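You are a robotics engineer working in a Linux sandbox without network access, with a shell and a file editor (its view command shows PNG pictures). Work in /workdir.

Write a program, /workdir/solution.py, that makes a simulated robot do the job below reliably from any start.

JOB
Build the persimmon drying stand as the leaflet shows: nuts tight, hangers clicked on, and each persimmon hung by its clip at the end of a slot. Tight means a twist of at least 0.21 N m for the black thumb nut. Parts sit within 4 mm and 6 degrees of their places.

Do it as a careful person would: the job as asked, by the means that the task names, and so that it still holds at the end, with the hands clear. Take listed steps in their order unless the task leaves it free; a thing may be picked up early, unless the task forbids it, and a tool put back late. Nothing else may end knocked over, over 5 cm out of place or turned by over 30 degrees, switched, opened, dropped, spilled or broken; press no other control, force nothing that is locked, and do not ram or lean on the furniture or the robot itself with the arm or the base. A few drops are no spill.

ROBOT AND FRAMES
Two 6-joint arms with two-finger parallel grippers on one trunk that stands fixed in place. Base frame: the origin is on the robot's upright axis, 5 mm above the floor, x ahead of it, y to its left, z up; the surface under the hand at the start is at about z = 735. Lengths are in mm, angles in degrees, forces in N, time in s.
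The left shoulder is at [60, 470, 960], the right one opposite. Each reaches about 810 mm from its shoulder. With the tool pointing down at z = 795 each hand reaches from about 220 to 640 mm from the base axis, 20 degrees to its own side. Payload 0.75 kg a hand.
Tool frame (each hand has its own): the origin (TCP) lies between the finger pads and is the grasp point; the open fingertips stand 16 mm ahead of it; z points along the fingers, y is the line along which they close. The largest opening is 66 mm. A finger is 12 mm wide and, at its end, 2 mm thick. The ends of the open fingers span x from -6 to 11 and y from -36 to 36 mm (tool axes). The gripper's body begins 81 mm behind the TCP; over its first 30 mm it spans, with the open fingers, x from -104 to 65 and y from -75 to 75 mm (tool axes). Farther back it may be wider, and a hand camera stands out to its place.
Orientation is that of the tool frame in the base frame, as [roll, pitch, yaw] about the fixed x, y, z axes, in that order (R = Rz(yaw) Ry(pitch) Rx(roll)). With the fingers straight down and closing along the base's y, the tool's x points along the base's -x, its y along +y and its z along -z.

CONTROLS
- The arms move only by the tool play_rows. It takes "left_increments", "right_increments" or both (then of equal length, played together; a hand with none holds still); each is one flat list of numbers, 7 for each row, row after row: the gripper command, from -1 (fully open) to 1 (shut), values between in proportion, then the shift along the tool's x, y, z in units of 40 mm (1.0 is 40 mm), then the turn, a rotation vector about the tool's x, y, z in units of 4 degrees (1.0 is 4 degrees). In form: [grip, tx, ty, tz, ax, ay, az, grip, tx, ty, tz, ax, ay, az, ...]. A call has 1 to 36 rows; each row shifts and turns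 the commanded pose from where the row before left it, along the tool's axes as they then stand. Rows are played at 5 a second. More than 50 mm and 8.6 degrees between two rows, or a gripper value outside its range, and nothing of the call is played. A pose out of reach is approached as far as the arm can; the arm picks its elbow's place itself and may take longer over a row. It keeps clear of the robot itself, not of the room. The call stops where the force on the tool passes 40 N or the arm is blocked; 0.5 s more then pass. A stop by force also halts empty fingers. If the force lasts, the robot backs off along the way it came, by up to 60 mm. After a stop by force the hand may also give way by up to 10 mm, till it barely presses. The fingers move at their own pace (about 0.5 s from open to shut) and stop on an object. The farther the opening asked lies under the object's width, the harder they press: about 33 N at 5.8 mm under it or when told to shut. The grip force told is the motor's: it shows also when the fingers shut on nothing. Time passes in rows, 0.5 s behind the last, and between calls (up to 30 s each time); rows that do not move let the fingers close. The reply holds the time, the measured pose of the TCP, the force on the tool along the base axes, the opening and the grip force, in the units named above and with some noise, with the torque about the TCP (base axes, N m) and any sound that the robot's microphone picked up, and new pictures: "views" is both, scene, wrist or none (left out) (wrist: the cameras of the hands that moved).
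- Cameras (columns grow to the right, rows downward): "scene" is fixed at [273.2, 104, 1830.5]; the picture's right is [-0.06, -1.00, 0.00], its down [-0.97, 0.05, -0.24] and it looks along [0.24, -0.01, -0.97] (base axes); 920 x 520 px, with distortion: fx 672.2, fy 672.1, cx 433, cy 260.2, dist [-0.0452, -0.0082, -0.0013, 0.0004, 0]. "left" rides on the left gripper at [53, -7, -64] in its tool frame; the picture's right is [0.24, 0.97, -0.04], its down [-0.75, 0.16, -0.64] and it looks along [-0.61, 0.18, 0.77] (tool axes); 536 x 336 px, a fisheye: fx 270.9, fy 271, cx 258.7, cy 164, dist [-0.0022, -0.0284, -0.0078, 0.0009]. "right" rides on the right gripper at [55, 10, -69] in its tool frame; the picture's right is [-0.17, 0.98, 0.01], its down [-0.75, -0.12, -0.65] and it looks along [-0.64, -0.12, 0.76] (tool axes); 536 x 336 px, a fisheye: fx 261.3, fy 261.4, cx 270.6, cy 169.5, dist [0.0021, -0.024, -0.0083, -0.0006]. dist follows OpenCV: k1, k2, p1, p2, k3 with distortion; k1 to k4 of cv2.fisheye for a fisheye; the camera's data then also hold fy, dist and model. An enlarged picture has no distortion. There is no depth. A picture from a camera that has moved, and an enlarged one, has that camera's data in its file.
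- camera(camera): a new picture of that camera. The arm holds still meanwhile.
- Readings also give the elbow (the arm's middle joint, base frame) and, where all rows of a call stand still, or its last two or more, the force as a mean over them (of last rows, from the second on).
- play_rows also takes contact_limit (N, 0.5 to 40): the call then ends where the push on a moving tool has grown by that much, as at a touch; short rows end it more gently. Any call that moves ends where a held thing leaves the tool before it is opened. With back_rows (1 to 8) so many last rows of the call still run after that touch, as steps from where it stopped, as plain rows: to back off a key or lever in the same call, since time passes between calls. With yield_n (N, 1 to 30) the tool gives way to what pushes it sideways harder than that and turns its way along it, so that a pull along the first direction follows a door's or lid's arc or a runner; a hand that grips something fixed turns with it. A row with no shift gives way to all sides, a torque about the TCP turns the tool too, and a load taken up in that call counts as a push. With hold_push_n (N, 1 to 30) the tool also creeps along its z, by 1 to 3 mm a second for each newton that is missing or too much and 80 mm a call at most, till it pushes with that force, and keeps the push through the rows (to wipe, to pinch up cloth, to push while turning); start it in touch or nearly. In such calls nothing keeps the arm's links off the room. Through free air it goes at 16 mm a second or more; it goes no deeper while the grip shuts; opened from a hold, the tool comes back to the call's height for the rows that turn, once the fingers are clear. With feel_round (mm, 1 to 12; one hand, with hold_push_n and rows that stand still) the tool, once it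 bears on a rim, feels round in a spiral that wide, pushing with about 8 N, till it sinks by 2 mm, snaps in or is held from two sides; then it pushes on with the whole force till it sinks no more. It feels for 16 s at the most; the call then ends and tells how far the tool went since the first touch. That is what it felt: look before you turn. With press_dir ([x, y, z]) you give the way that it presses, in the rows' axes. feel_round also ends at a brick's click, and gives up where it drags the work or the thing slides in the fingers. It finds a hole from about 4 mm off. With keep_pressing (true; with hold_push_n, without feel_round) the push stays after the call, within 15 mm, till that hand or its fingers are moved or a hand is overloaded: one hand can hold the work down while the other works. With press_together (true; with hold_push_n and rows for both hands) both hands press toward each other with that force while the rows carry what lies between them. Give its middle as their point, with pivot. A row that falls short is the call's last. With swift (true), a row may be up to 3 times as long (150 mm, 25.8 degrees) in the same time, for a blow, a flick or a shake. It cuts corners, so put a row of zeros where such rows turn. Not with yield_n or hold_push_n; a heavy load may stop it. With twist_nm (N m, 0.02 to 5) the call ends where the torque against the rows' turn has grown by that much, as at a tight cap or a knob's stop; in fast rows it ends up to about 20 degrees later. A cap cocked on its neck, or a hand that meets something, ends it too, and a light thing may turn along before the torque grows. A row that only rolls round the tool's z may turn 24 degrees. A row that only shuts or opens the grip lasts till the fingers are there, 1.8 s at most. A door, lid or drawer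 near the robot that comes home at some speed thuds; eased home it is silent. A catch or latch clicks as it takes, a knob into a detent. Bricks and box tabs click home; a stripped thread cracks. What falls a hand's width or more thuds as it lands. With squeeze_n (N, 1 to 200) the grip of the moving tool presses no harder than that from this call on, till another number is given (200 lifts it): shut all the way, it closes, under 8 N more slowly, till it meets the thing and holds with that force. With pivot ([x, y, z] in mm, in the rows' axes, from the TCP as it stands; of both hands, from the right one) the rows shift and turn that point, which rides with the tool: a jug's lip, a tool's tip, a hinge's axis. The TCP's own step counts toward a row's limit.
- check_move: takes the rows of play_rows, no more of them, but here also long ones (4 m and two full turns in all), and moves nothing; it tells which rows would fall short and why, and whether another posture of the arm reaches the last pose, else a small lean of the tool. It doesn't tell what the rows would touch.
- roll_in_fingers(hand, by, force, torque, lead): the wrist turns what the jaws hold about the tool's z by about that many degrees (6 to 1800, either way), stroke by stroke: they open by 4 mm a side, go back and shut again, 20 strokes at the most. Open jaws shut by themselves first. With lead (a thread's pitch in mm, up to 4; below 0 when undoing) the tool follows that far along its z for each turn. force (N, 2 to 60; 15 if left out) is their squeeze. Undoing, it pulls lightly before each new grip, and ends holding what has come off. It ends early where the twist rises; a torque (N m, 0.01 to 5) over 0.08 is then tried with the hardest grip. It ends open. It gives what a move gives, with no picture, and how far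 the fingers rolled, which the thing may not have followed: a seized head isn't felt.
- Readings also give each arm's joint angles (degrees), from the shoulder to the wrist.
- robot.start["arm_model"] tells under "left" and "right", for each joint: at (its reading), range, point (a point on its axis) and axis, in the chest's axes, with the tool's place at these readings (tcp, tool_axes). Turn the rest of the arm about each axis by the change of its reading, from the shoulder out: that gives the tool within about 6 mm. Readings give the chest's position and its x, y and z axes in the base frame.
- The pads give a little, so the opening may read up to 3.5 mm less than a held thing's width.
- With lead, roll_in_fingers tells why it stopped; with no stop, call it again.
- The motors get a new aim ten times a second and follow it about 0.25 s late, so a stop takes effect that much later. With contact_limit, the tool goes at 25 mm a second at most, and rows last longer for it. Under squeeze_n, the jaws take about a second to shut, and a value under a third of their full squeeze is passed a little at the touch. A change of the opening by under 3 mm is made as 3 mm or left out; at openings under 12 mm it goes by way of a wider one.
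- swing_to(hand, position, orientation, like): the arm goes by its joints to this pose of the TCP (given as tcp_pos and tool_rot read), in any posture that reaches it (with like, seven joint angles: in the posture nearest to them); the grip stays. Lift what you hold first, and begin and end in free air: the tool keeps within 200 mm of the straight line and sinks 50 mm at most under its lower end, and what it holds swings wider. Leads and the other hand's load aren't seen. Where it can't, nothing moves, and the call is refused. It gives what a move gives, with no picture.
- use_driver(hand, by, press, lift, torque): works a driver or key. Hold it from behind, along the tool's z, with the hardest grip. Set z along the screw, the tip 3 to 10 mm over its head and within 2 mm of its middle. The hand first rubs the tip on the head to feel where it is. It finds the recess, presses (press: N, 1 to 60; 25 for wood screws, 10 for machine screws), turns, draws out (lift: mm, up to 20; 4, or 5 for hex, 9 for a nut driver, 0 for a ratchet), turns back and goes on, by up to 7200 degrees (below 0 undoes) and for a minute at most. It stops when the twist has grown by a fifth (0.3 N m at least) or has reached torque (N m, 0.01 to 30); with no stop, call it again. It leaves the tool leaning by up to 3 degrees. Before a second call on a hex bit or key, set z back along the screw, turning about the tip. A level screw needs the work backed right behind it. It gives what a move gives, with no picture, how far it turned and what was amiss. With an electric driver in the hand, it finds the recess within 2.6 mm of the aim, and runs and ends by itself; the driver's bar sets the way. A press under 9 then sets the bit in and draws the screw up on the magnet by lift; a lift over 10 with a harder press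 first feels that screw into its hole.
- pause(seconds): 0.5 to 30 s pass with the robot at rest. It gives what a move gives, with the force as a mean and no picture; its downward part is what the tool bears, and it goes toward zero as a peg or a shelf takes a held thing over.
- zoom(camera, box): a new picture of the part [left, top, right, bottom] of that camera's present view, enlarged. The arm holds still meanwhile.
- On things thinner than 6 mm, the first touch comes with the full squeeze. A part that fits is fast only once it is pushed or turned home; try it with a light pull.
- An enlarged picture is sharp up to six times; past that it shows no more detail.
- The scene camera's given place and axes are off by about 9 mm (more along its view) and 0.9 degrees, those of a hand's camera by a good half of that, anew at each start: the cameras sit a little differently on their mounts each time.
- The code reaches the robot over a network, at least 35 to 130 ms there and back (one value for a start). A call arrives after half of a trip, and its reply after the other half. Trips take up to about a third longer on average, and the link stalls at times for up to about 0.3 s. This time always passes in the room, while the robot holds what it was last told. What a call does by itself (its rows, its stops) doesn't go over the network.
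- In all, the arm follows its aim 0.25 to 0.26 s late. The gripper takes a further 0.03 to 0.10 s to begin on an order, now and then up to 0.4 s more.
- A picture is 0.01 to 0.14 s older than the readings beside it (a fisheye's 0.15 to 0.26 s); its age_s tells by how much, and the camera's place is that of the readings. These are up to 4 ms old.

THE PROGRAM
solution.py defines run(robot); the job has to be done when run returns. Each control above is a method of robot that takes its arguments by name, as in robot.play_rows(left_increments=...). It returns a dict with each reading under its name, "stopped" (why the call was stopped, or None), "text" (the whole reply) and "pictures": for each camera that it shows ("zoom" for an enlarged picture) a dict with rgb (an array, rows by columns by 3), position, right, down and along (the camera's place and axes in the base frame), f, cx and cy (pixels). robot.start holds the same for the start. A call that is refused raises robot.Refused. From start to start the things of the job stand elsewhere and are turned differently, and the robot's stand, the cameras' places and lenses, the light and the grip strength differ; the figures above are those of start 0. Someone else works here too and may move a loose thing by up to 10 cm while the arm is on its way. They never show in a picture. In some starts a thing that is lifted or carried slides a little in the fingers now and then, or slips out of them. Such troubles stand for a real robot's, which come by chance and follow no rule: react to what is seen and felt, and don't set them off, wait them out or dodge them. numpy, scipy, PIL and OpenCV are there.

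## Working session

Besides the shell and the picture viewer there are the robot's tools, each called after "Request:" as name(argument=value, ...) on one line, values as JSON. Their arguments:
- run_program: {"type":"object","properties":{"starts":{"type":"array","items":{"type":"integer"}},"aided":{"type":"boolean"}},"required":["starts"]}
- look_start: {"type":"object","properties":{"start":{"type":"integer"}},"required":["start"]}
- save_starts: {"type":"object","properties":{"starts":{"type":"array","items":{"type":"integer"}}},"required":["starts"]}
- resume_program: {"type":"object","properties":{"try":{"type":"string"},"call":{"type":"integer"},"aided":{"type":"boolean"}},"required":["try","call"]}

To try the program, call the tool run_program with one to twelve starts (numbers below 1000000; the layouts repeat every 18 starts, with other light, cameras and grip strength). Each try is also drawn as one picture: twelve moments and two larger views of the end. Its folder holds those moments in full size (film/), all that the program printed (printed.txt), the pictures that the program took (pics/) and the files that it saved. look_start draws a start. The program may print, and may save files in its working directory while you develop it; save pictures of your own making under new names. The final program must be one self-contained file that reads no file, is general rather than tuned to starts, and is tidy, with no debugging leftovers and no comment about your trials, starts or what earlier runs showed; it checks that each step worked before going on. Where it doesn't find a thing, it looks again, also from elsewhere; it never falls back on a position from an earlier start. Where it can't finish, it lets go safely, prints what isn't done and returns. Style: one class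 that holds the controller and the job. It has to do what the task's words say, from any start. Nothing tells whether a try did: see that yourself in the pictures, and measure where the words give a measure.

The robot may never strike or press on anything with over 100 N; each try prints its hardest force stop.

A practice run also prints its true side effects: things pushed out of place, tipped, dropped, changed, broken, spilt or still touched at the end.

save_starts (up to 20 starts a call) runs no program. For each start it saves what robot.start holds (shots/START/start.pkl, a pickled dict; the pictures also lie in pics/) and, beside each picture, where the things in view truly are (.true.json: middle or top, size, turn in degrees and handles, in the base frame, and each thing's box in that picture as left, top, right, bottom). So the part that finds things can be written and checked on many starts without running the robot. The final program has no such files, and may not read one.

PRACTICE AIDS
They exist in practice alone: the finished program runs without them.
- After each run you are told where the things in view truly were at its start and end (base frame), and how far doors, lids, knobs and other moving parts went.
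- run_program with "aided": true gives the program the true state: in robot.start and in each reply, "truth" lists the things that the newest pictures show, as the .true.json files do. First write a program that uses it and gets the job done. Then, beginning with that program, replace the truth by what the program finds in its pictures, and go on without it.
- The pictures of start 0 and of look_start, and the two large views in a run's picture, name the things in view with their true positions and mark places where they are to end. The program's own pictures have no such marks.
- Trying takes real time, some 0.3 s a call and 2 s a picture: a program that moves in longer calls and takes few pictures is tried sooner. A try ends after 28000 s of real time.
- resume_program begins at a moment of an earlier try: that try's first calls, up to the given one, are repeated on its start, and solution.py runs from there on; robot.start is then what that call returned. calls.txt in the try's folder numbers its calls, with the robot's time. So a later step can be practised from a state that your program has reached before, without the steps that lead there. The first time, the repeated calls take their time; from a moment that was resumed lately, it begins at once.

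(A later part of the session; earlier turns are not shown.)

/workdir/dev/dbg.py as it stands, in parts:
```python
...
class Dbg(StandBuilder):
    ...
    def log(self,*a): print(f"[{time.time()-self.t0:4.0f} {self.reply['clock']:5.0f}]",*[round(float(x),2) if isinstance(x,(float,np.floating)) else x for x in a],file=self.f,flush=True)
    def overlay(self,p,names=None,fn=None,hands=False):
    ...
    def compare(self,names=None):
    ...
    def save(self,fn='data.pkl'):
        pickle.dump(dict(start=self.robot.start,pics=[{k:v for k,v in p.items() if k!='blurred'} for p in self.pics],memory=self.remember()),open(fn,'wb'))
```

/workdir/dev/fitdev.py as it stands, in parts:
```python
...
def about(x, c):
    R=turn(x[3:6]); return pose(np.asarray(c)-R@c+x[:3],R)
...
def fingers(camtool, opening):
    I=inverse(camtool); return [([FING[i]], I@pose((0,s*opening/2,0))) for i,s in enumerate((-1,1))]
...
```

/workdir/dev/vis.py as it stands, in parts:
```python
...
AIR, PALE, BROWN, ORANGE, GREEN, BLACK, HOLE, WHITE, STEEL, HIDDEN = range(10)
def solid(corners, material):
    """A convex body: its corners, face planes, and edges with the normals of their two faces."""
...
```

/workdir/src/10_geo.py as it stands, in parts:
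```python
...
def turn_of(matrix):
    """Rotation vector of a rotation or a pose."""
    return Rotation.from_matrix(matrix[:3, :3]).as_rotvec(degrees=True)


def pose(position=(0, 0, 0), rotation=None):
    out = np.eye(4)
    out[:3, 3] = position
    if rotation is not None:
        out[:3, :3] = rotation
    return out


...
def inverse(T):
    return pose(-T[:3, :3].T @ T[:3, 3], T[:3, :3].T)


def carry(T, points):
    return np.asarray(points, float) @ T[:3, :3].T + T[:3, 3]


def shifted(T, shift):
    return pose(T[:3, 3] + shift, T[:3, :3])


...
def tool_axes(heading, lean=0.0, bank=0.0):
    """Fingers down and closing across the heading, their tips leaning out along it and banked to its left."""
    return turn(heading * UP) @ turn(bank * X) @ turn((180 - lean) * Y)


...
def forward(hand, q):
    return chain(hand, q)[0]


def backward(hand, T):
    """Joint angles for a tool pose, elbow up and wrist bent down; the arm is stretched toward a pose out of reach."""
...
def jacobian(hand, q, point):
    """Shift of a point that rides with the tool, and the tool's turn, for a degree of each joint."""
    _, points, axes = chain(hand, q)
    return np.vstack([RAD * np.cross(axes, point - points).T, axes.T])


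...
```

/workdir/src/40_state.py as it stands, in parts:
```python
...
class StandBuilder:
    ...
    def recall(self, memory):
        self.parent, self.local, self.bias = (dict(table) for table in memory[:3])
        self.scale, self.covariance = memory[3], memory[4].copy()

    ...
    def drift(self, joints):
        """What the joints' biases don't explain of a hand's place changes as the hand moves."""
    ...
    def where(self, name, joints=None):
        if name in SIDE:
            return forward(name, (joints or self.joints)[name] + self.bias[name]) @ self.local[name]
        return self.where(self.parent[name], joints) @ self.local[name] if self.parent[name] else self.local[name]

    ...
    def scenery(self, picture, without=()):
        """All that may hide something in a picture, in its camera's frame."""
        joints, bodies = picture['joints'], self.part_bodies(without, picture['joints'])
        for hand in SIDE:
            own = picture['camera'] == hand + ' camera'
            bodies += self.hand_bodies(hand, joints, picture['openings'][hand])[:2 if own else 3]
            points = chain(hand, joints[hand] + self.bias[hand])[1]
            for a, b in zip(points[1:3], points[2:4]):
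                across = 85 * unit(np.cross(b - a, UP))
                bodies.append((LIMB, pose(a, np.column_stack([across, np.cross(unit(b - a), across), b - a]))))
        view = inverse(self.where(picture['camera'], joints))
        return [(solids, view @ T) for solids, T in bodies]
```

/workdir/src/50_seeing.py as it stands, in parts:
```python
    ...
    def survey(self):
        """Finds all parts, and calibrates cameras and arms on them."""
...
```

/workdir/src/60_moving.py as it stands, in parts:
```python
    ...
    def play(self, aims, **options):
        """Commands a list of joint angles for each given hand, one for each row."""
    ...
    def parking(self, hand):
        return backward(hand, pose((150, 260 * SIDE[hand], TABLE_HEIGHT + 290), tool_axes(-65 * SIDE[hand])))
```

Request:
run_program(starts=[0,2,16], aided=true)

```text
start 0: the program ran to its end; ended at 147 s after 68 calls; force stops 0; side effects: none; picture: runs/009_start0/film.png
truly, at the start (base frame, mm): drying stand sole middle [538.0, 56.0, 749.0], turned -84.0 degrees; notched beam middle [398.0, 50.0, 747.0], turned -79.0 degrees; stand post middle [573.0, -191.0, 823.0], turned 97.0 degrees; stand post middle [639.0, -182.0, 823.0], turned -85.0 degrees; peeled persimmon middle [311.0, 169.0, 775.0], turned -62.0 degrees; peeled persimmon middle [465.0, 280.0, 775.0], turned -94.0 degrees; peeled persimmon middle [555.0, 303.0, 775.0], turned -99.0 degrees; peeled persimmon middle [331.0, 339.0, 775.0], turned -117.0 degrees; peeled persimmon middle [441.0, 408.0, 775.0], turned -70.0 degrees; peeled persimmon middle [609.0, 424.0, 775.0], turned -100.0 degrees; black thumb nut middle [454.0, -174.0, 744.0], turned -118.0 degrees; black thumb nut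 middle [499.0, -218.0, 744.0], turned -41.0 degrees; green fruit hanger middle [366.0, -255.0, 753.0], turned 0.0 degrees; green fruit hanger middle [557.0, -324.0, 753.0], turned 21.0 degrees; green fruit hanger middle [666.0, -331.0, 753.0], turned -20.0 degrees
truly, at the end (base frame, mm): drying stand sole middle [538.0, 56.0, 749.0], turned -84.0 degrees; notched beam middle [398.0, 50.0, 747.0], turned -79.0 degrees; stand post middle [573.0, -191.0, 823.0], turned 97.0 degrees; stand post middle [639.0, -182.0, 823.0], turned -85.0 degrees; peeled persimmon middle [311.0, 169.0, 775.0], turned -62.0 degrees; peeled persimmon middle [465.0, 280.0, 775.0], turned -94.0 degrees; peeled persimmon middle [555.0, 303.0, 775.0], turned -99.0 degrees; peeled persimmon middle [331.0, 339.0, 775.0], turned -117.0 degrees; peeled persimmon middle [441.0, 408.0, 775.0], turned -70.0 degrees; peeled persimmon middle [609.0, 424.0, 775.0], turned -100.0 degrees; black thumb nut middle [454.0, -174.0, 744.0], turned -118.0 degrees; black thumb nut middle [499.0, -218.0, 744.0], turned -41.0 degrees; green fruit hanger middle [366.0, -255.0, 753.0], turned 0.0 degrees; green fruit hanger middle [557.0, -324.0, 753.0], turned 21.0 degrees; green fruit hanger middle [666.0, -331.0, 753.0], turned -20.0 degrees; post block middle [606.0, -187.0, 749.0], turned -83.0 degrees

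start 2: the program ran to its end; ended at 148 s after 67 calls; force stops 0; side effects: none; picture: runs/009_start2/film.png
truly, at the start (base frame, mm): drying stand sole middle [594.0, 92.0, 746.0], turned -101.0 degrees; notched beam middle [395.0, 34.0, 744.0], turned -84.0 degrees; stand post middle [625.0, -180.0, 815.0], turned 98.0 degrees; stand post middle [687.0, -170.0, 815.0], turned 98.0 degrees; peeled persimmon middle [412.0, 307.0, 770.0], turned -105.0 degrees; peeled persimmon middle [486.0, 338.0, 770.0], turned -83.0 degrees; peeled persimmon middle [636.0, 320.0, 770.0], turned -98.0 degrees; peeled persimmon middle [274.0, 381.0, 770.0], turned -64.0 degrees; peeled persimmon middle [433.0, 407.0, 770.0], turned -104.0 degrees; peeled persimmon middle [492.0, 446.0, 770.0], turned -89.0 degrees; black thumb nut middle [524.0, -205.0, 741.0], turned -96.0 degrees; black thumb nut middle [543.0, -132.0, 741.0], turned -92.0 degrees; green fruit hanger middle [480.0, -374.0, 749.0], turned 9.0 degrees; green fruit hanger middle [572.0, -333.0, 749.0], turned 11.0 degrees; green fruit hanger middle [678.0, -328.0, 749.0], turned -23.0 degrees
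truly, at the end (base frame, mm): drying stand sole middle [594.0, 92.0, 746.0], turned -101.0 degrees; notched beam middle [395.0, 34.0, 744.0], turned -84.0 degrees; stand post middle [625.0, -180.0, 815.0], turned 98.0 degrees; stand post middle [687.0, -170.0, 815.0], turned 98.0 degrees; peeled persimmon middle [412.0, 307.0, 770.0], turned -105.0 degrees; peeled persimmon middle [486.0, 338.0, 770.0], turned -83.0 degrees; peeled persimmon middle [636.0, 320.0, 770.0], turned -98.0 degrees; peeled persimmon middle [274.0, 381.0, 770.0], turned -64.0 degrees; peeled persimmon middle [433.0, 407.0, 770.0], turned -104.0 degrees; peeled persimmon middle [492.0, 446.0, 770.0], turned -89.0 degrees; black thumb nut middle [524.0, -205.0, 741.0], turned -96.0 degrees; black thumb nut middle [543.0, -132.0, 741.0], turned -92.0 degrees; green fruit hanger middle [480.0, -374.0, 749.0], turned 9.0 degrees; green fruit hanger middle [572.0, -333.0, 749.0], turned 11.0 degrees; green fruit hanger middle [678.0, -328.0, 749.0], turned -23.0 degrees; post block middle [656.0, -175.0, 746.0], turned -82.0 degrees

start 16: the program ran to its end; ended at 137 s after 68 calls; force stops 0; side effects: none; picture: runs/009_start16/film.png
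truly, at the start (base frame, mm): drying stand sole middle [566.0, -1.0, 760.0], turned -97.0 degrees; notched beam middle [425.0, 5.0, 757.0], turned -90.0 degrees; stand post middle [538.0, -249.0, 833.0], turned 87.0 degrees; stand post middle [604.0, -252.0, 833.0], turned 176.0 degrees; peeled persimmon middle [363.0, 212.0, 786.0], turned -127.0 degrees; peeled persimmon middle [523.0, 241.0, 786.0], turned -82.0 degrees; peeled persimmon middle [651.0, 213.0, 786.0], turned -101.0 degrees; peeled persimmon middle [471.0, 313.0, 786.0], turned -67.0 degrees; peeled persimmon middle [558.0, 339.0, 786.0], turned -84.0 degrees; peeled persimmon middle [658.0, 359.0, 786.0], turned -93.0 degrees; black thumb nut middle [404.0, -214.0, 754.0], turned -59.0 degrees; black thumb nut middle [351.0, -148.0, 754.0], turned -112.0 degrees; green fruit hanger middle [417.0, -389.0, 763.0], turned 0.0 degrees; green fruit hanger middle [503.0, -394.0, 763.0], turned 1.0 degrees; green fruit hanger middle [593.0, -416.0, 763.0], turned 4.0 degrees; post block middle [571.0, -251.0, 760.0], turned -93.0 degrees
truly, at the end (base frame, mm): drying stand sole middle [566.0, -1.0, 760.0], turned -97.0 degrees; notched beam middle [425.0, 5.0, 757.0], turned -90.0 degrees; stand post middle [538.0, -249.0, 833.0], turned 87.0 degrees; stand post middle [604.0, -252.0, 833.0], turned 176.0 degrees; peeled persimmon middle [363.0, 212.0, 786.0], turned -127.0 degrees; peeled persimmon middle [523.0, 241.0, 786.0], turned -82.0 degrees; peeled persimmon middle [651.0, 213.0, 786.0], turned -101.0 degrees; peeled persimmon middle [471.0, 313.0, 786.0], turned -67.0 degrees; peeled persimmon middle [558.0, 339.0, 786.0], turned -84.0 degrees; peeled persimmon middle [658.0, 359.0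, 786.0], turned -93.0 degrees; black thumb nut middle [404.0, -214.0, 754.0], turned -59.0 degrees; black thumb nut middle [351.0, -148.0, 754.0], turned -112.0 degrees; green fruit hanger middle [417.0, -389.0, 763.0], turned 0.0 degrees; green fruit hanger middle [503.0, -394.0, 763.0], turned 1.0 degrees; green fruit hanger middle [593.0, -416.0, 763.0], turned 4.0 degrees; post block middle [571.0, -251.0, 760.0], turned -93.0 degrees
```

```bash
cd /workdir && tail -n 30 runs/008_*/log.txt
```

```text
tail: cannot open 'runs/008_*/log.txt' for reading: No such file or directory
```

```bash
cd /workdir && tail -n 30 runs/009_*/log.txt
```

```text
==> runs/009_start0/log.txt <==
[  82    80] scale 1.05 table 734.36 {'left': array([ 0.75,  0.07, -0.11, -1.48, -1.92, -0.81]), 'right': array([ 0.24, -1.58, -0.46, -0.73,  0.89, -2.22])}
[  82    80] sole [ 9.69  2.67 -0.31  0.43  0.36]
[  82    80] beam [ 9.62  1.88 -0.35  0.38  0.64]
[  82    80] persimmon 1 [ 8.04  0.71 -0.22  0.    0.14]
[  82    80] persimmon 2 [ 7.92  0.84 -0.22  0.    0.1 ]
[  82    80] persimmon 3 [ 9.08  1.52 -0.44  0.    0.13]
[  82    80] persimmon 4 [ 8.76  0.96 -0.33  0.    0.05]
[  82    80] persimmon 5 [7.17 1.97 0.04 0.   0.09]
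[  82    80] persimmon 6 [ 7.79  0.76 -0.06  0.    0.14]
[  82    80] post 1 None
[  82    80] post 2 None
[  82    80] hanger 1 [13.72 -5.01 -0.67 -0.35  0.09]
[  82    80] hanger 2 [11.16  3.54 -0.97 -0.39  0.11]
[  82    80] hanger 3 [10.78  3.5  -0.55  0.02  0.09]
[  82    80] nut 1 None
[  82    80] nut 2 None

==> runs/009_start16/log.txt <==
[  73    78] scale 1.05 table 744.9 {'left': array([-0.23, -0.14,  0.26, -1.77, -0.9 ,  1.02]), 'right': array([  0.22,  -2.66,   6.61,   2.94, -13.62,  -0.78])}
[  73    78] sole [ -3.92 -10.36  -2.54  -1.08   0.09]
[  73    78] beam [-4.94 -7.32  0.14 -0.86  0.61]
[  73    78] persimmon 1 [ 0.77 -9.33 -1.75  0.    0.08]
[  73    78] persimmon 2 [ 0.8  -9.17 -1.76  0.    0.07]
[  73    78] persimmon 3 [ 0.48 -8.29 -1.73  0.    0.05]
[  73    78] persimmon 4 [-0.09 -6.6  -1.66  0.    0.04]
[  73    78] persimmon 5 [-2.61 -6.94 -1.62  0.    0.12]
[  73    78] persimmon 6 [-0.98 -8.81 -1.6   0.    0.11]
[  73    78] post 1 None
[  73    78] post 2 None
[  73    78] block None
[  73    78] hanger 1 None
[  73    78] hanger 2 None
[  73    78] hanger 3 None
[  73    78] nut 1 None
[  73    78] nut 2 None

==> runs/009_start2/log.txt <==
[  85    78] scale 0.98 table 734.58 {'left': array([ 0.58, -0.34, -0.09, -1.06,  1.47,  4.14]), 'right': array([-0.77, -0.28, -0.19,  2.77,  0.77,  2.28])}
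[  85    78] sole [-1.99  2.56  2.21  0.62  0.18]
[  85    78] beam None
[  85    78] persimmon 1 [-3.67  1.16  3.19  0.    0.16]
[  85    78] persimmon 2 [-3.48  2.48  3.18  0.    0.16]
[  85    78] persimmon 3 [-4.12  1.05  2.9   0.    0.12]
[  85    78] persimmon 4 [-3.51  0.65  2.95  0.    0.16]
[  85    78] persimmon 5 [-2.56  0.2   2.79  0.    0.14]
[  85    78] persimmon 6 [-3.15  1.46  2.91  0.    0.18]
[  85    78] post 1 [-1.26  3.01  4.13  0.72  0.21]
[  85    78] post 2 [-1.36  2.2   3.93  0.84  0.67]
[  85    78] hanger 1 [-0.95  2.81  1.95  0.19  0.11]
[  85    78] hanger 2 [-0.71  2.66  2.16  0.17  0.06]
[  85    78] hanger 3 [-0.18  2.31  1.78 -0.2   0.13]
[  85    78] nut 1 [ -0.62   3.24   2.02 -10.27   0.12]
[  85    78] nut 2 [-0.97  2.5   2.05  1.38  0.1 ]
```

```bash
cd /workdir/dev && cat > replay.py <<'E'
from dbg import *
class Replay(Dbg):
    verbose=True
    def __init__(self, folder):
        self.D=pickle.load(open(folder+'/data.pkl','rb')); self.i=0
        super().__init__(types.SimpleNamespace(start=self.D['start']),None)
    def swing(self,*a,**k): pass
    def grip(self,*a,**k): pass
    def snap(self,camera,*a,**k):
        P=self.D['pics']
        if P[self.i]['camera']!=camera+' camera':
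            if camera=='scene': return []
            while P[self.i]['camera']!=camera+' camera': self.i+=1
        p=P[self.i]; self.i+=1; self.joints=dict(p['joints']); self.drift(self.joints); self.pics.append(p); return [p]
    def fit(self,name,pictures,*a,**k):
        q=super().fit(name,pictures,*a,**k)
        if self.verbose: print(f"{name}@{pictures[0]['id'] if len(pictures)==1 else 'all'}:{q:.2f}",end=' ')
        return q
def sheet(ims,fn='/workdir/tmp/a.jpg',cols=4,w=450):
    ims=[cv2.resize(np.ascontiguousarray(i),(w,int(w*i.shape[0]/i.shape[1])),interpolation=cv2.INTER_AREA) for i in ims]
    H=max(i.shape[0] for i in ims); rows=-(-len(ims)//cols); out=np.zeros((rows*H,cols*w,3),np.uint8)
    for k,i in enumerate(ims): out[k//cols*H:k//cols*H+i.shape[0],k%cols*w:k%cols*w+w]=i
    Image.fromarray(out).save(fn,quality=90)
E
cat > t11.py <<'E'
from replay import *
B=Replay('/workdir/runs/009_start'+sys.argv[1]); ims=[]
f=B.fit
def fit(name,pics,*a):
    q=f(name,pics,*a)
    if name=='beam' and pics[0]['id']>=11: ims.append(B.overlay(pics[0],hands=True))
    return q
B.fit=fit; B.sort_out=lambda p:0
B.survey(); print(B.bias); print(B.compare(['sole','beam']))
sheet(ims)
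E
python3 t11.py 16
```

```text
sole@0:0.91 sole@0:0.88 sole@0:0.92 sole@0:0.48 sole@0:0.47 sole@0:0.92 sole@1:0.87 beam@0:0.76 beam@0:0.77 beam@0:0.00 beam@0:0.77 beam@0:0.00 beam@0:0.76 beam@2:0.84 sole@3:0.76 beam@3:0.51 sole@4:0.66 beam@4:0.50 sole@5:0.74 beam@5:0.58 sole@6:0.84 beam@6:0.53 sole@7:0.71 beam@7:0.00 sole@8:0.79 beam@8:0.00 sole@9:0.00 beam@9:0.00 sole@10:0.00 beam@10:0.00 sole@11:0.58 beam@11:0.00 sole@12:0.00 beam@12:0.00 sole@13:0.54 beam@13:0.00 sole@14:0.55 beam@14:0.00 sole@15:0.00 beam@15:0.00 sole@16:0.00 beam@16:0.00 sole@17:0.00 beam@17:0.00 sole@18:0.00 beam@18:0.70 {'left': array([ 0.06, -0.45,  0.31, -1.85, -0.8 ,  0.73]), 'right': array([ 1.66, -2.1 ,  0.38,  2.85, -4.18,  1.57])}
[('sole', array([-1.25, -8.02,  0.12, -0.39,  0.09])), ('beam', array([-1.3 , -7.28,  1.27, -0.08,  0.08]))]
```

View /workdir/tmp/a.jpg

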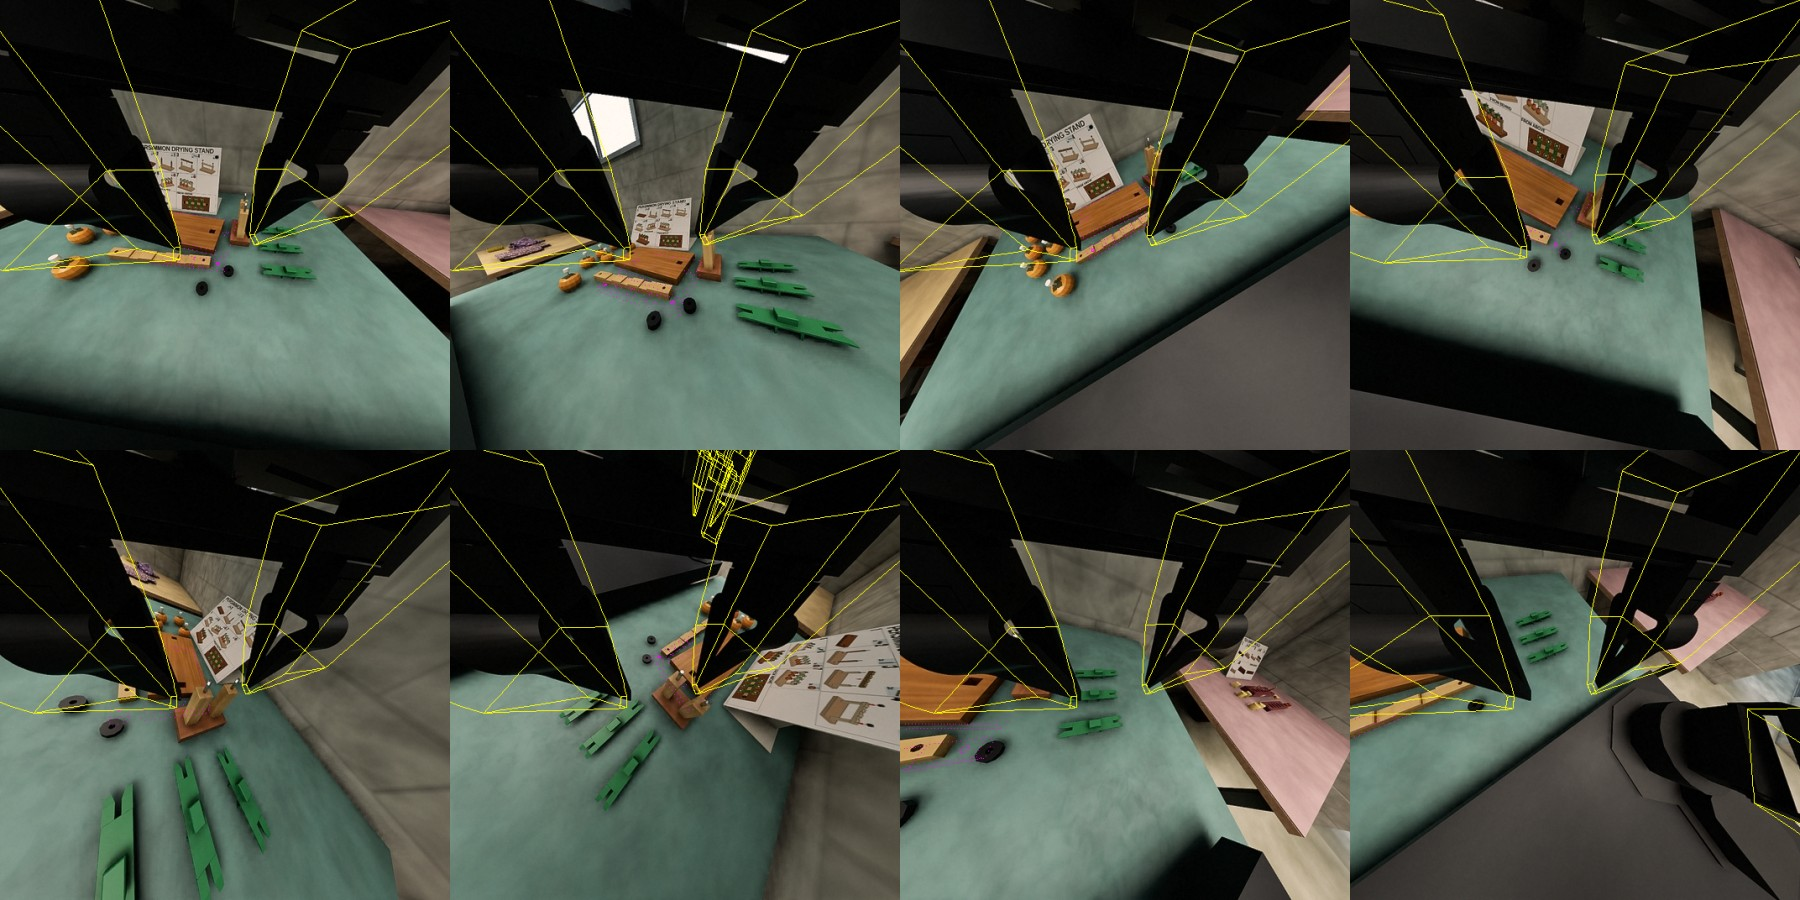

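```bash
cd /workdir/dev && cat > t12.py <<'E'
from replay import *
B=Replay('/workdir/runs/009_start2'); B.recall(B.D['memory']); P=B.D['pics']
ims=[B.overlay(p,['sole'],hands=True) for p in P[-3:]]
ims=[i[150:400,150:400] for i in ims]
g=lambda i:(255*(i/255.)**.5).astype(np.uint8)
sheet([g(i) for i in ims+[p['rgb'][::-1,::-1] for p in (P[-5],P[-4],P[-6],P[-10],P[-12])]])
E
python3 t12.py
```

```text
(no output)
```

View /workdir/tmp/a.jpg

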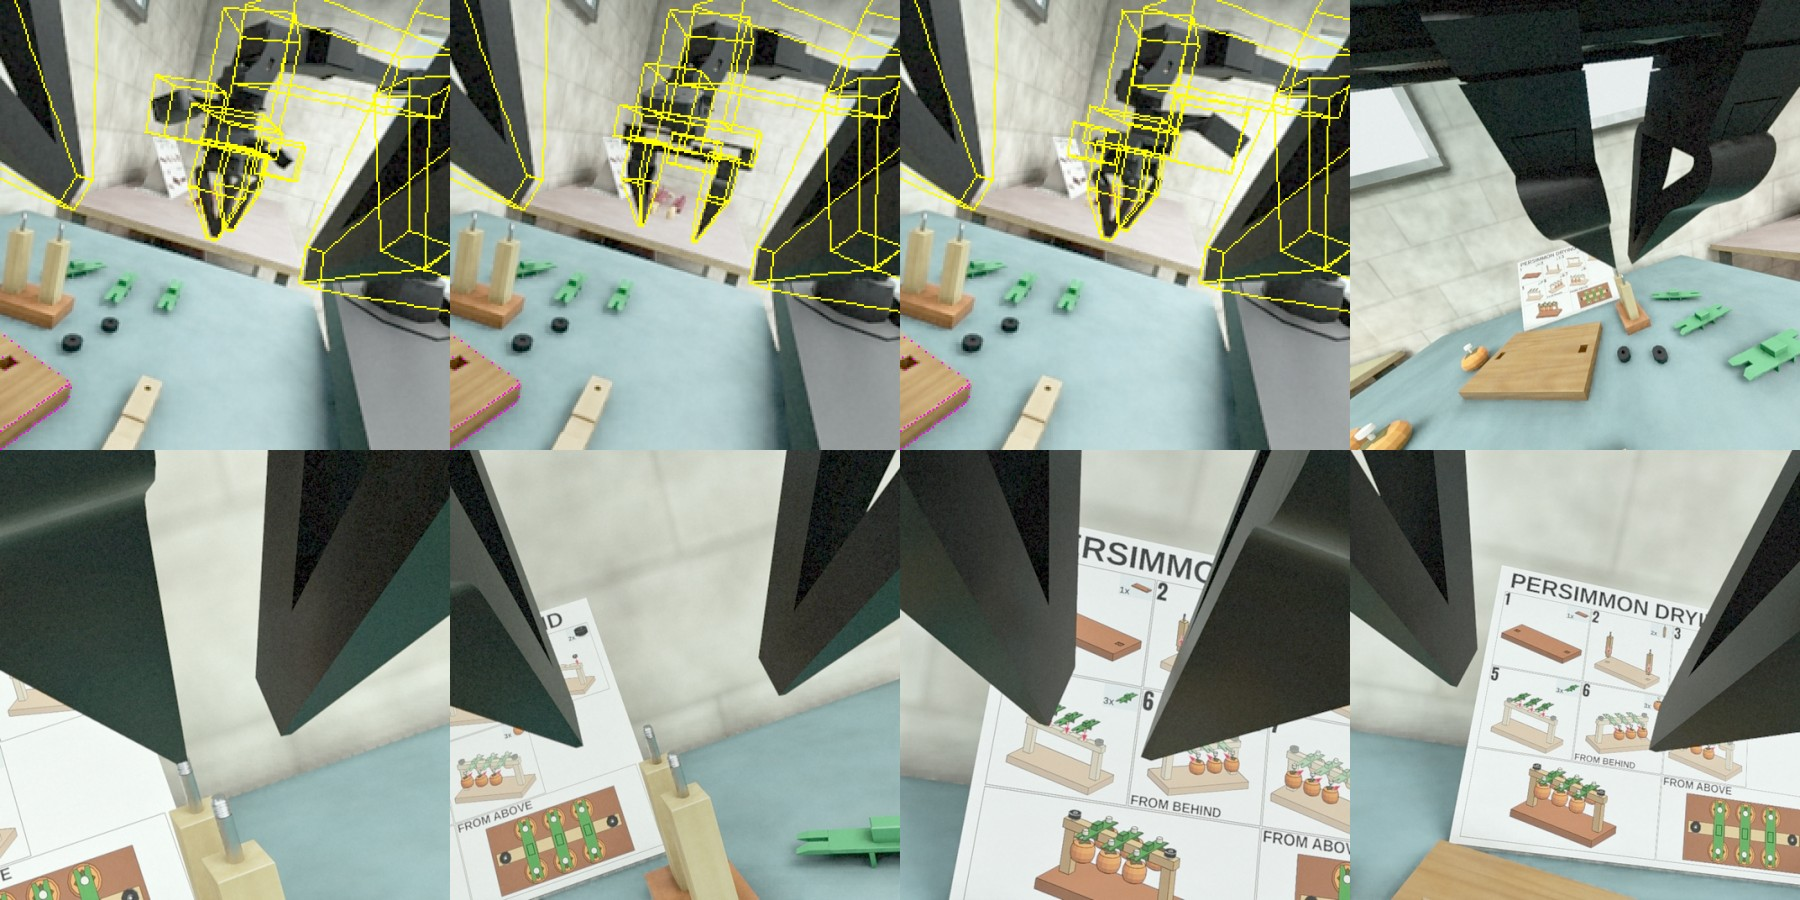

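```bash
cd /workdir && cat > solution.py <<'E'
import sys; sys.path.insert(0,'/workdir/dev')
from dbg import *
import traceback
def run(robot):
    B=Dbg(robot); B.keep=True
    B.recall(pickle.load(open('/workdir/runs/009_start2/data.pkl','rb'))['memory'])
    try:
        for h in SIDE: B.swing(h,[B.parking(h)])
        B.swing('left',[backward('left',pose((330,60,960),tool_axes(-72,65)))])
        for hd in range(-90,211,30):
            B.swing('right',[backward('right',pose((380,-110,980),tool_axes(hd,0)))])
            T=B.where('right'); B.snap('left',carry(T,[0,0,-15]),62); 
            if hd in (-30,0,60,90): B.snap('left',carry(T,[0,0,-80]),130)
        B.swing('left',[B.parking('left')])
        h='right'; B.jaws[h]=1; L=[]
        for x,y,hd,lean in ((300,-230,45,0),(290,-10,63,0),(290,-10,63,35),(290,-10,0,30)):
            T=pose((x,y,735+22),tool_axes(hd,lean))
            q=lambda T:backward(h,T)-B.bias[h]
            B.swing(h,[q(shifted(T,100*UP)),q(T)])
            A=forward(h,B.aim[h])
            for k in range(1,17):
                B.play({h:[backward(h,shifted(A,-2*k*UP))]*3})
                r=B.reply; tau=jacobian(h,B.joints[h],forward(h,B.joints[h])[:3,3])[2]/RAD/1000
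                if k%2==0: B.log(k,forward(h,B.joints[h])[:3,3],'lag',B.aim[h]-B.joints[h],'F',r.get(h+'_mean force'),r[h+'_wrist_torque'])
                if np.linalg.norm(r[h+'_force'])>31: break
            B.log('lever',tau)
            B.swing(h,[q(shifted(T,100*UP))])
    except Exception: B.log(traceback.format_exc())
    B.save()
E
```

```text
(no output)
```

Request:
run_program(starts=[2], aided=true)

```text
start 2: the program ran to its end; ended at 126 s after 80 calls; force stops 0; side effects: none; picture: runs/010_start2/film.png
truly, at the start (base frame, mm): drying stand sole middle [594.0, 92.0, 746.0], turned -101.0 degrees; notched beam middle [395.0, 34.0, 744.0], turned -84.0 degrees; stand post middle [625.0, -180.0, 815.0], turned 98.0 degrees; stand post middle [687.0, -170.0, 815.0], turned 98.0 degrees; peeled persimmon middle [412.0, 307.0, 770.0], turned -105.0 degrees; peeled persimmon middle [486.0, 338.0, 770.0], turned -83.0 degrees; peeled persimmon middle [636.0, 320.0, 770.0], turned -98.0 degrees; peeled persimmon middle [274.0, 381.0, 770.0], turned -64.0 degrees; peeled persimmon middle [433.0, 407.0, 770.0], turned -104.0 degrees; peeled persimmon middle [492.0, 446.0, 770.0], turned -89.0 degrees; black thumb nut middle [524.0, -205.0, 741.0], turned -96.0 degrees; black thumb nut middle [543.0, -132.0, 741.0], turned -92.0 degrees; green fruit hanger middle [480.0, -374.0, 749.0], turned 9.0 degrees; green fruit hanger middle [572.0, -333.0, 749.0], turned 11.0 degrees; green fruit hanger middle [678.0, -328.0, 749.0], turned -23.0 degrees
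truly, at the end (base frame, mm): drying stand sole middle [594.0, 92.0, 746.0], turned -101.0 degrees; notched beam middle [395.0, 34.0, 744.0], turned -84.0 degrees; stand post middle [625.0, -180.0, 815.0], turned 98.0 degrees; stand post middle [687.0, -170.0, 815.0], turned 98.0 degrees; peeled persimmon middle [412.0, 307.0, 770.0], turned -105.0 degrees; peeled persimmon middle [486.0, 338.0, 770.0], turned -83.0 degrees; peeled persimmon middle [636.0, 320.0, 770.0], turned -98.0 degrees; peeled persimmon middle [274.0, 381.0, 770.0], turned -64.0 degrees; peeled persimmon middle [433.0, 407.0, 770.0], turned -104.0 degrees; peeled persimmon middle [492.0, 446.0, 770.0], turned -89.0 degrees; black thumb nut middle [524.0, -205.0, 741.0], turned -96.0 degrees; black thumb nut middle [543.0, -132.0, 741.0], turned -92.0 degrees; green fruit hanger middle [480.0, -374.0, 749.0], turned 9.0 degrees; green fruit hanger middle [572.0, -333.0, 749.0], turned 11.0 degrees; green fruit hanger middle [678.0, -328.0, 749.0], turned -23.0 degrees; post block middle [656.0, -175.0, 746.0], turned -82.0 degrees
```

```bash
cd /workdir && cat > tools/last <<'E'
#!/bin/bash
ls -d /workdir/runs/* | sed 's/.*runs\///; s/_.*//' | sort -n | tail -1
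E
chmod +x tools/last; cat runs/$(tools/last)_*/log.txt; cd dev; cat > t12.py <<'E'
from replay import *
B=Replay('/workdir/runs/010_start2'); B.recall(B.D['memory']); P=B.D['pics']
g=lambda i:(255*(i/255.)**.5).astype(np.uint8)
sheet([g(B.overlay(P[i],['sole'],hands=True)) for i in (3,5,8,10)]+[g(P[i]['rgb'][::-1,::-1]) for i in (0,4,6,9)])
E
python3 t12.py
```

```text
[  35    62] 2 [ 301.  -229.5  751.2] lag [ 0.    0.65  0.69 -0.97 -0.42  0.66] F [2.28, 1.9, 3.19] [-0.13, 0.16, -0.05]
[  36    65] 4 [ 300.9 -229.6  748.2] lag [-0.    0.81  0.71 -0.99 -0.7   0.69] F [0.48, 0.71, 7.48] [-0.17, 0.18, -0.03]
[  38    67] 6 [ 301.1 -229.6  748.1] lag [-0.03  1.53  0.6  -0.87 -1.2   0.56] F [-1.6, -2.81, 24.44] [-0.46, 0.43, -0.03]
[  38    68] lever [ 0.   -0.34 -0.16 -0.   -0.    0.  ]
[  42    77] 2 [288.3 -10.8 747.6] lag [-0.18  0.48  0.38  0.04 -0.52 -0.31] F [-0.32, -1.75, 2.9] [-0.16, 0.14, -0.01]
[  43    79] 4 [288.2 -11.1 746.8] lag [-0.21  0.86  0.34  0.15 -0.96 -0.39] F [-2.96, -6.93, 9.43] [-0.21, 0.18, -0.04]
[  45    81] 6 [288.3 -11.1 746.8] lag [-0.2   1.39  0.16  0.14 -1.21 -0.36] F [-5.73, -10.69, 15.74] [-0.3, 0.2, -0.05]
[  46    84] 8 [288.3 -11.1 746.8] lag [-0.2   1.88  0.08  0.12 -1.62 -0.33] F [-7.28, -14.08, 20.41] [-0.37, 0.22, -0.03]
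[  47    86] 10 [288.4 -11.  746.8] lag [-0.2   2.34  0.04  0.11 -2.04 -0.29] F [-9.28, -18.3, 25.72] [-0.47, 0.28, -0.03]
[  47    86] lever [ 0.   -0.51 -0.25 -0.01  0.    0.  ]
[  51    94] 2 [277.8  -7.6 750.6] lag [ -0.13   0.86   0.17 -10.55   0.34  10.29] F [-1.19, -0.79, 4.34] [-0.21, 0.0, -0.03]
[  52    97] 4 [277.9  -7.3 750.4] lag [-0.1   1.43  0.05 -0.06  0.61 -0.11] F [-4.81, -10.24, 14.88] [-0.39, 0.06, -0.05]
[  54    99] 6 [278.4  -6.7 750.5] lag [-0.09  2.   -0.1  -2.04  0.73  1.79] F [-6.25, -13.86, 20.31] [-0.47, 0.11, -0.04]
[  55   102] 8 [279.1  -5.7 750.4] lag [-0.09  2.49 -0.28 -5.8   0.54  5.51] F [-7.82, -17.21, 23.74] [-0.49, 0.13, -0.01]
[  56   103] lever [ 0.   -0.51 -0.28  0.    0.12  0.  ]
[  59   109] 2 [276.9  -3.4 846. ] lag [ 10.55  21.99 -18.35 -48.05  28.45 104.74] F [-2.03, -6.26, 2.68] [-0.19, 0.1, 0.0]
[  59   112] 4 [277.3  -2.7 841.9] lag [ 10.56  21.91 -18.4  -48.48  28.69 105.3 ] F [-2.56, -5.79, 2.58] [-0.2, 0.07, 0.05]
[  61   114] 6 [276.4  -2.  839. ] lag [ 10.41  22.06 -18.56 -48.57  28.82 105.4 ] F [-2.34, -6.4, 2.45] [-0.21, 0.11, 0.0]
[  62   116] 8 [276.9  -1.6 835.1] lag [ 10.42  22.04 -18.66 -48.81  29.07 105.7 ] F [-2.42, -4.83, 2.79] [-0.23, 0.08, 0.02]
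[  63   119] 10 [277.1  -0.7 833.1] lag [ 10.39  22.28 -18.96 -49.25  29.64 106.24] F [-1.03, -1.96, 3.09] [-0.18, 0.05, 0.05]
[  64   121] 12 [276.5   0.2 829.2] lag [ 10.29  22.25 -18.99 -49.62  29.72 106.72] F [-0.36, -2.29, 2.74] [-0.19, 0.1, 0.01]
[  65   124] 14 [276.7   0.1 824.5] lag [ 10.29  22.2  -19.27 -49.89  30.16 107.04] F [-0.96, -2.09, 2.79] [-0.24, 0.06, 0.03]
[  66   126] 16 [276.9   0.6 820.7] lag [ 10.29  22.2  -19.38 -50.31  30.4  107.57] F [-0.81, -2.22, 3.13] [-0.2, 0.08, 0.01]
[  66   126] lever [ 0.   -0.52 -0.32  0.   -0.11  0.  ]
[  66   126] Traceback (most recent call last):
  File "solution.py", line 27, in run
    B.swing(h,[q(shifted(T,100*UP))])
    ~~~~~~~^^^^^^^^^^^^^^^^^^^^^^^^^^
  File "core.py", line 782, in swing
    self.play({hand: aims + aims[-1:] * 2})
    ~~~~~~~~~^^^^^^^^^^^^^^^^^^^^^^^^^^^^^^
  File "core.py", line 757, in play
    self.note(self.robot.play_rows(**rows, **options))
              ~~~~~~~~~~~~~~~~~~~~^^^^^^^^^^^^^^^^^^^
           ~~~~~~~~~~~~^^
Refused: row 1 steps farther than a row can; nothing moved
```

View /workdir/tmp/a.jpg

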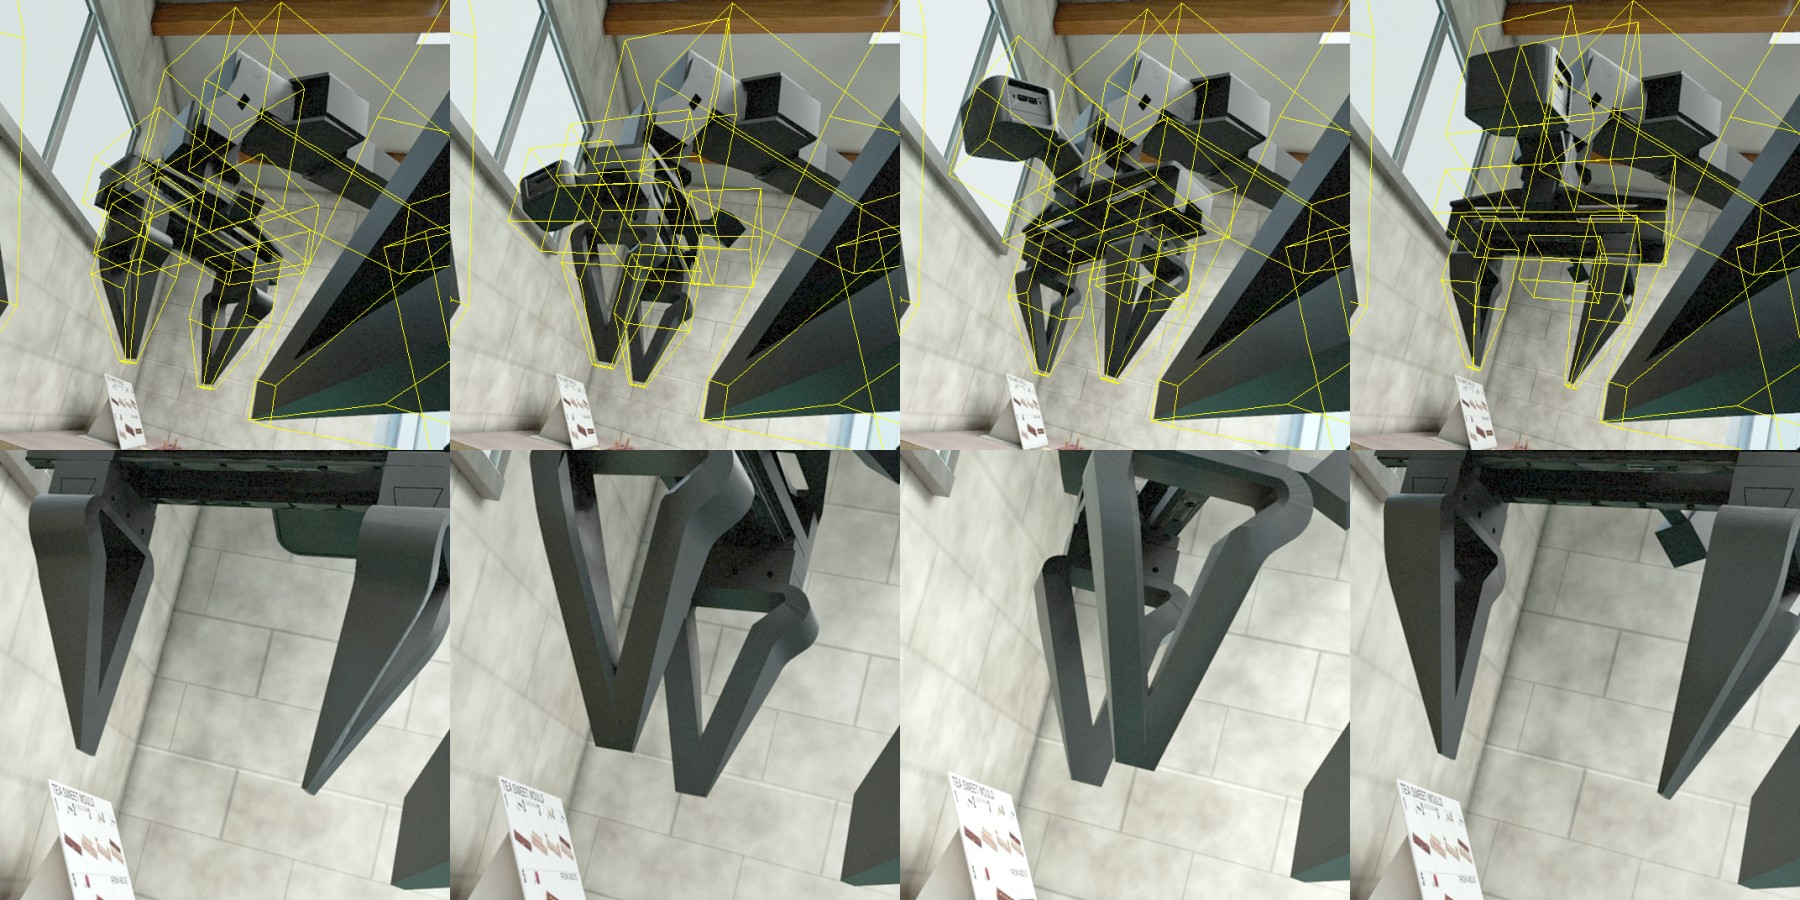

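```bash
cd /workdir/dev && cat > t13.py <<'E'
from replay import Replay, sheet
import core
from fitdev import *
from functools import lru_cache
import vis
B=Replay('/workdir/runs/010_start2'); B.recall(B.D['memory']); P=B.D['pics']
V=[]
for i in (0,1,2,4,6,7,9,11,12,13,14):
    p=P[i]; V.append((p,0,inverse(B.where('left camera',p['joints'])),B.where('right',p['joints']),p['openings']['right'],fingers(B.local['left camera'],66)))
G=1; MT=[]
for st in (0,2,16):
    R=Replay(f'/workdir/runs/009_start{st}'); nom=dict(R.local); R.recall(R.D['memory']); Q=R.D['pics']
    for h,ids in (('left',(-14,-12,-10)),('right',(-8,-6,-4))):
        M0=R.local[h+' camera'] if st==2 or h=='left' else nom[h+' camera']
        for i in ids: V.append((Q[i],G,inverse(M0),np.eye(4),Q[i]['openings'][h],[]))
        MT.append((st,h,nom[h+' camera'],R.local[h+' camera'],M0)); G+=1
dims=dict(a0=-2.,b0=7.,i0=0.,o0=1.5,a1=-14.,b1=22.,i1=1.,o1=15.)
@lru_cache(50)
def bm(t):
    a0,b0,i0,o0,a1,b1,i1,o1=t; out={}
    for s in (-1,1):
        out[s]=[solid([(x,s*y,16) for x in(a0,b0) for y in(i0,o0)]+[(x,s*y,-18) for x in(a1,b1) for y in(i1,o1)],BLACK),
                solid([(x,s*y,z) for x,z in((-15,-17),(24,-17),(-21,-40),(38,-30),(38,-45),(-20,-85),(25,-85)) for y in(0,17 if z>-20 else 25)],HIDDEN)]
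    return out
n=len(dims)
def mk(V): 
    def items(x):
        out=[]
        for p,g,C,T,w,oth in V:
            for s in (-1,1):
                A=C@about(x[n+6*g:n+6*g+6],T[:3,3])@T
                out.append((p,bm(tuple(x[:n]))[s],A@pose((0,s*w/2,0)),oth+[(bm(tuple(x[:n]))[-s],A@pose((0,-s*w/2,0)))]))
        return out
    return items
x=np.r_[list(dims.values()),np.zeros(6*G)]
for g in range(G):
    it=mk([v for v in V if v[1]==g])
    def sub(y):
        z=x.copy(); z[n+6*g:n+6*g+6]=y; return it(z)
    y,_,q,_=fit(sub,np.zeros(6),[5,5,5,.5,.5,.5],spans=(100,60,30,15,8) if g else (15,8)); x[n+6*g:n+6*g+6]=y; print(g,y,round(q,2))
x,cov,q,ms=fit(mk(V),x,np.r_[[2]*n,[3,3,3,.5,.5,.5]*G],spans=(20,12,8,5,3,3))
print(q,dict(zip(dims,x[:n].round(2))),np.sqrt(np.diag(cov))[:n]); print(x[n:n+6])
for g,(st,h,nom,est,M0) in enumerate(MT,1):
    M=inverse(inverse(M0)@about(x[n+6*g:n+6*g+6],np.zeros(3))); print(st,h,'vs nominal',M[:3,3]-nom[:3,3],turn_of(M[:3,:3]@nom[:3,:3].T),'vs motion',M[:3,3]-est[:3,3])
ims=[]
for i in (0,3,5,12,16,20,23,28):
    im=(255*(V[i][0]['rgb']/255.)**.5).astype(np.uint8)
    for m in ms[2*i:2*i+2]:
        for u,v in np.round(m['pixels']).astype(int): im[v:v+2,u:u+2]=(255,0,255)
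    ims.append(im[::-1,::-1])
sheet(ims,w=400)
E
python3 t13.py
```

```text
0 [-0.84  2.24  1.81 -0.42  0.58 -0.28] 0.34
1 [ 2.48  0.21 -6.61 -0.14 -0.33  0.4 ] 0.19
2 [  4.98  -3.5  -10.75  -0.02  -0.33  -0.06] 0.2
3 [ 1.16  0.29 -6.84 -0.73 -0.51  0.29] 0.18
4 [ 2.29  0.48 -8.48 -0.11 -0.61 -0.47] 0.19
5 [  2.33   0.09 -11.15  -0.28   0.05  -0.05] 0.19
6 [-8.26 -2.17  5.44 -0.62 -0.63  0.21] 0.26
0.7415951851913353 {'a0': np.float64(-1.47), 'b0': np.float64(8.46), 'i0': np.float64(-0.15), 'o0': np.float64(1.47), 'a1': np.float64(-14.31), 'b1': np.float64(14.96), 'i1': np.float64(3.43), 'o1': np.float64(16.71)} [0.03 0.03 0.02 0.04 0.04 0.04 0.03 0.05]
[ 0.53 -2.31  1.92 -0.12  0.14 -0.28]
0 left vs nominal [ 4.51  0.63 -6.19] [-0.24 -0.11 -0.3 ] vs motion [-0.82 -0.47 -0.39]
0 right vs nominal [-3.72  4.43  2.76] [-0.22  0.12  0.42] vs motion [ 8.38  1.43 -5.31]
2 left vs nominal [ 2.17 -2.7  -3.77] [0.02 0.2  0.05] vs motion [ 0.12 -0.8   0.2 ]
2 right vs nominal [-0.32 -1.02 -3.77] [-0.4   0.23 -0.11] vs motion [-0.86 -0.68  0.37]
16 left vs nominal [-3.95  8.44 -7.62] [ 0.19  0.42 -0.19] vs motion [-0.9  -0.13  1.72]
16 right vs nominal [ 9.17  2.38 -7.7 ] [-0.17  0.43  0.19] vs motion [-11.94   5.68  -4.39]
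```

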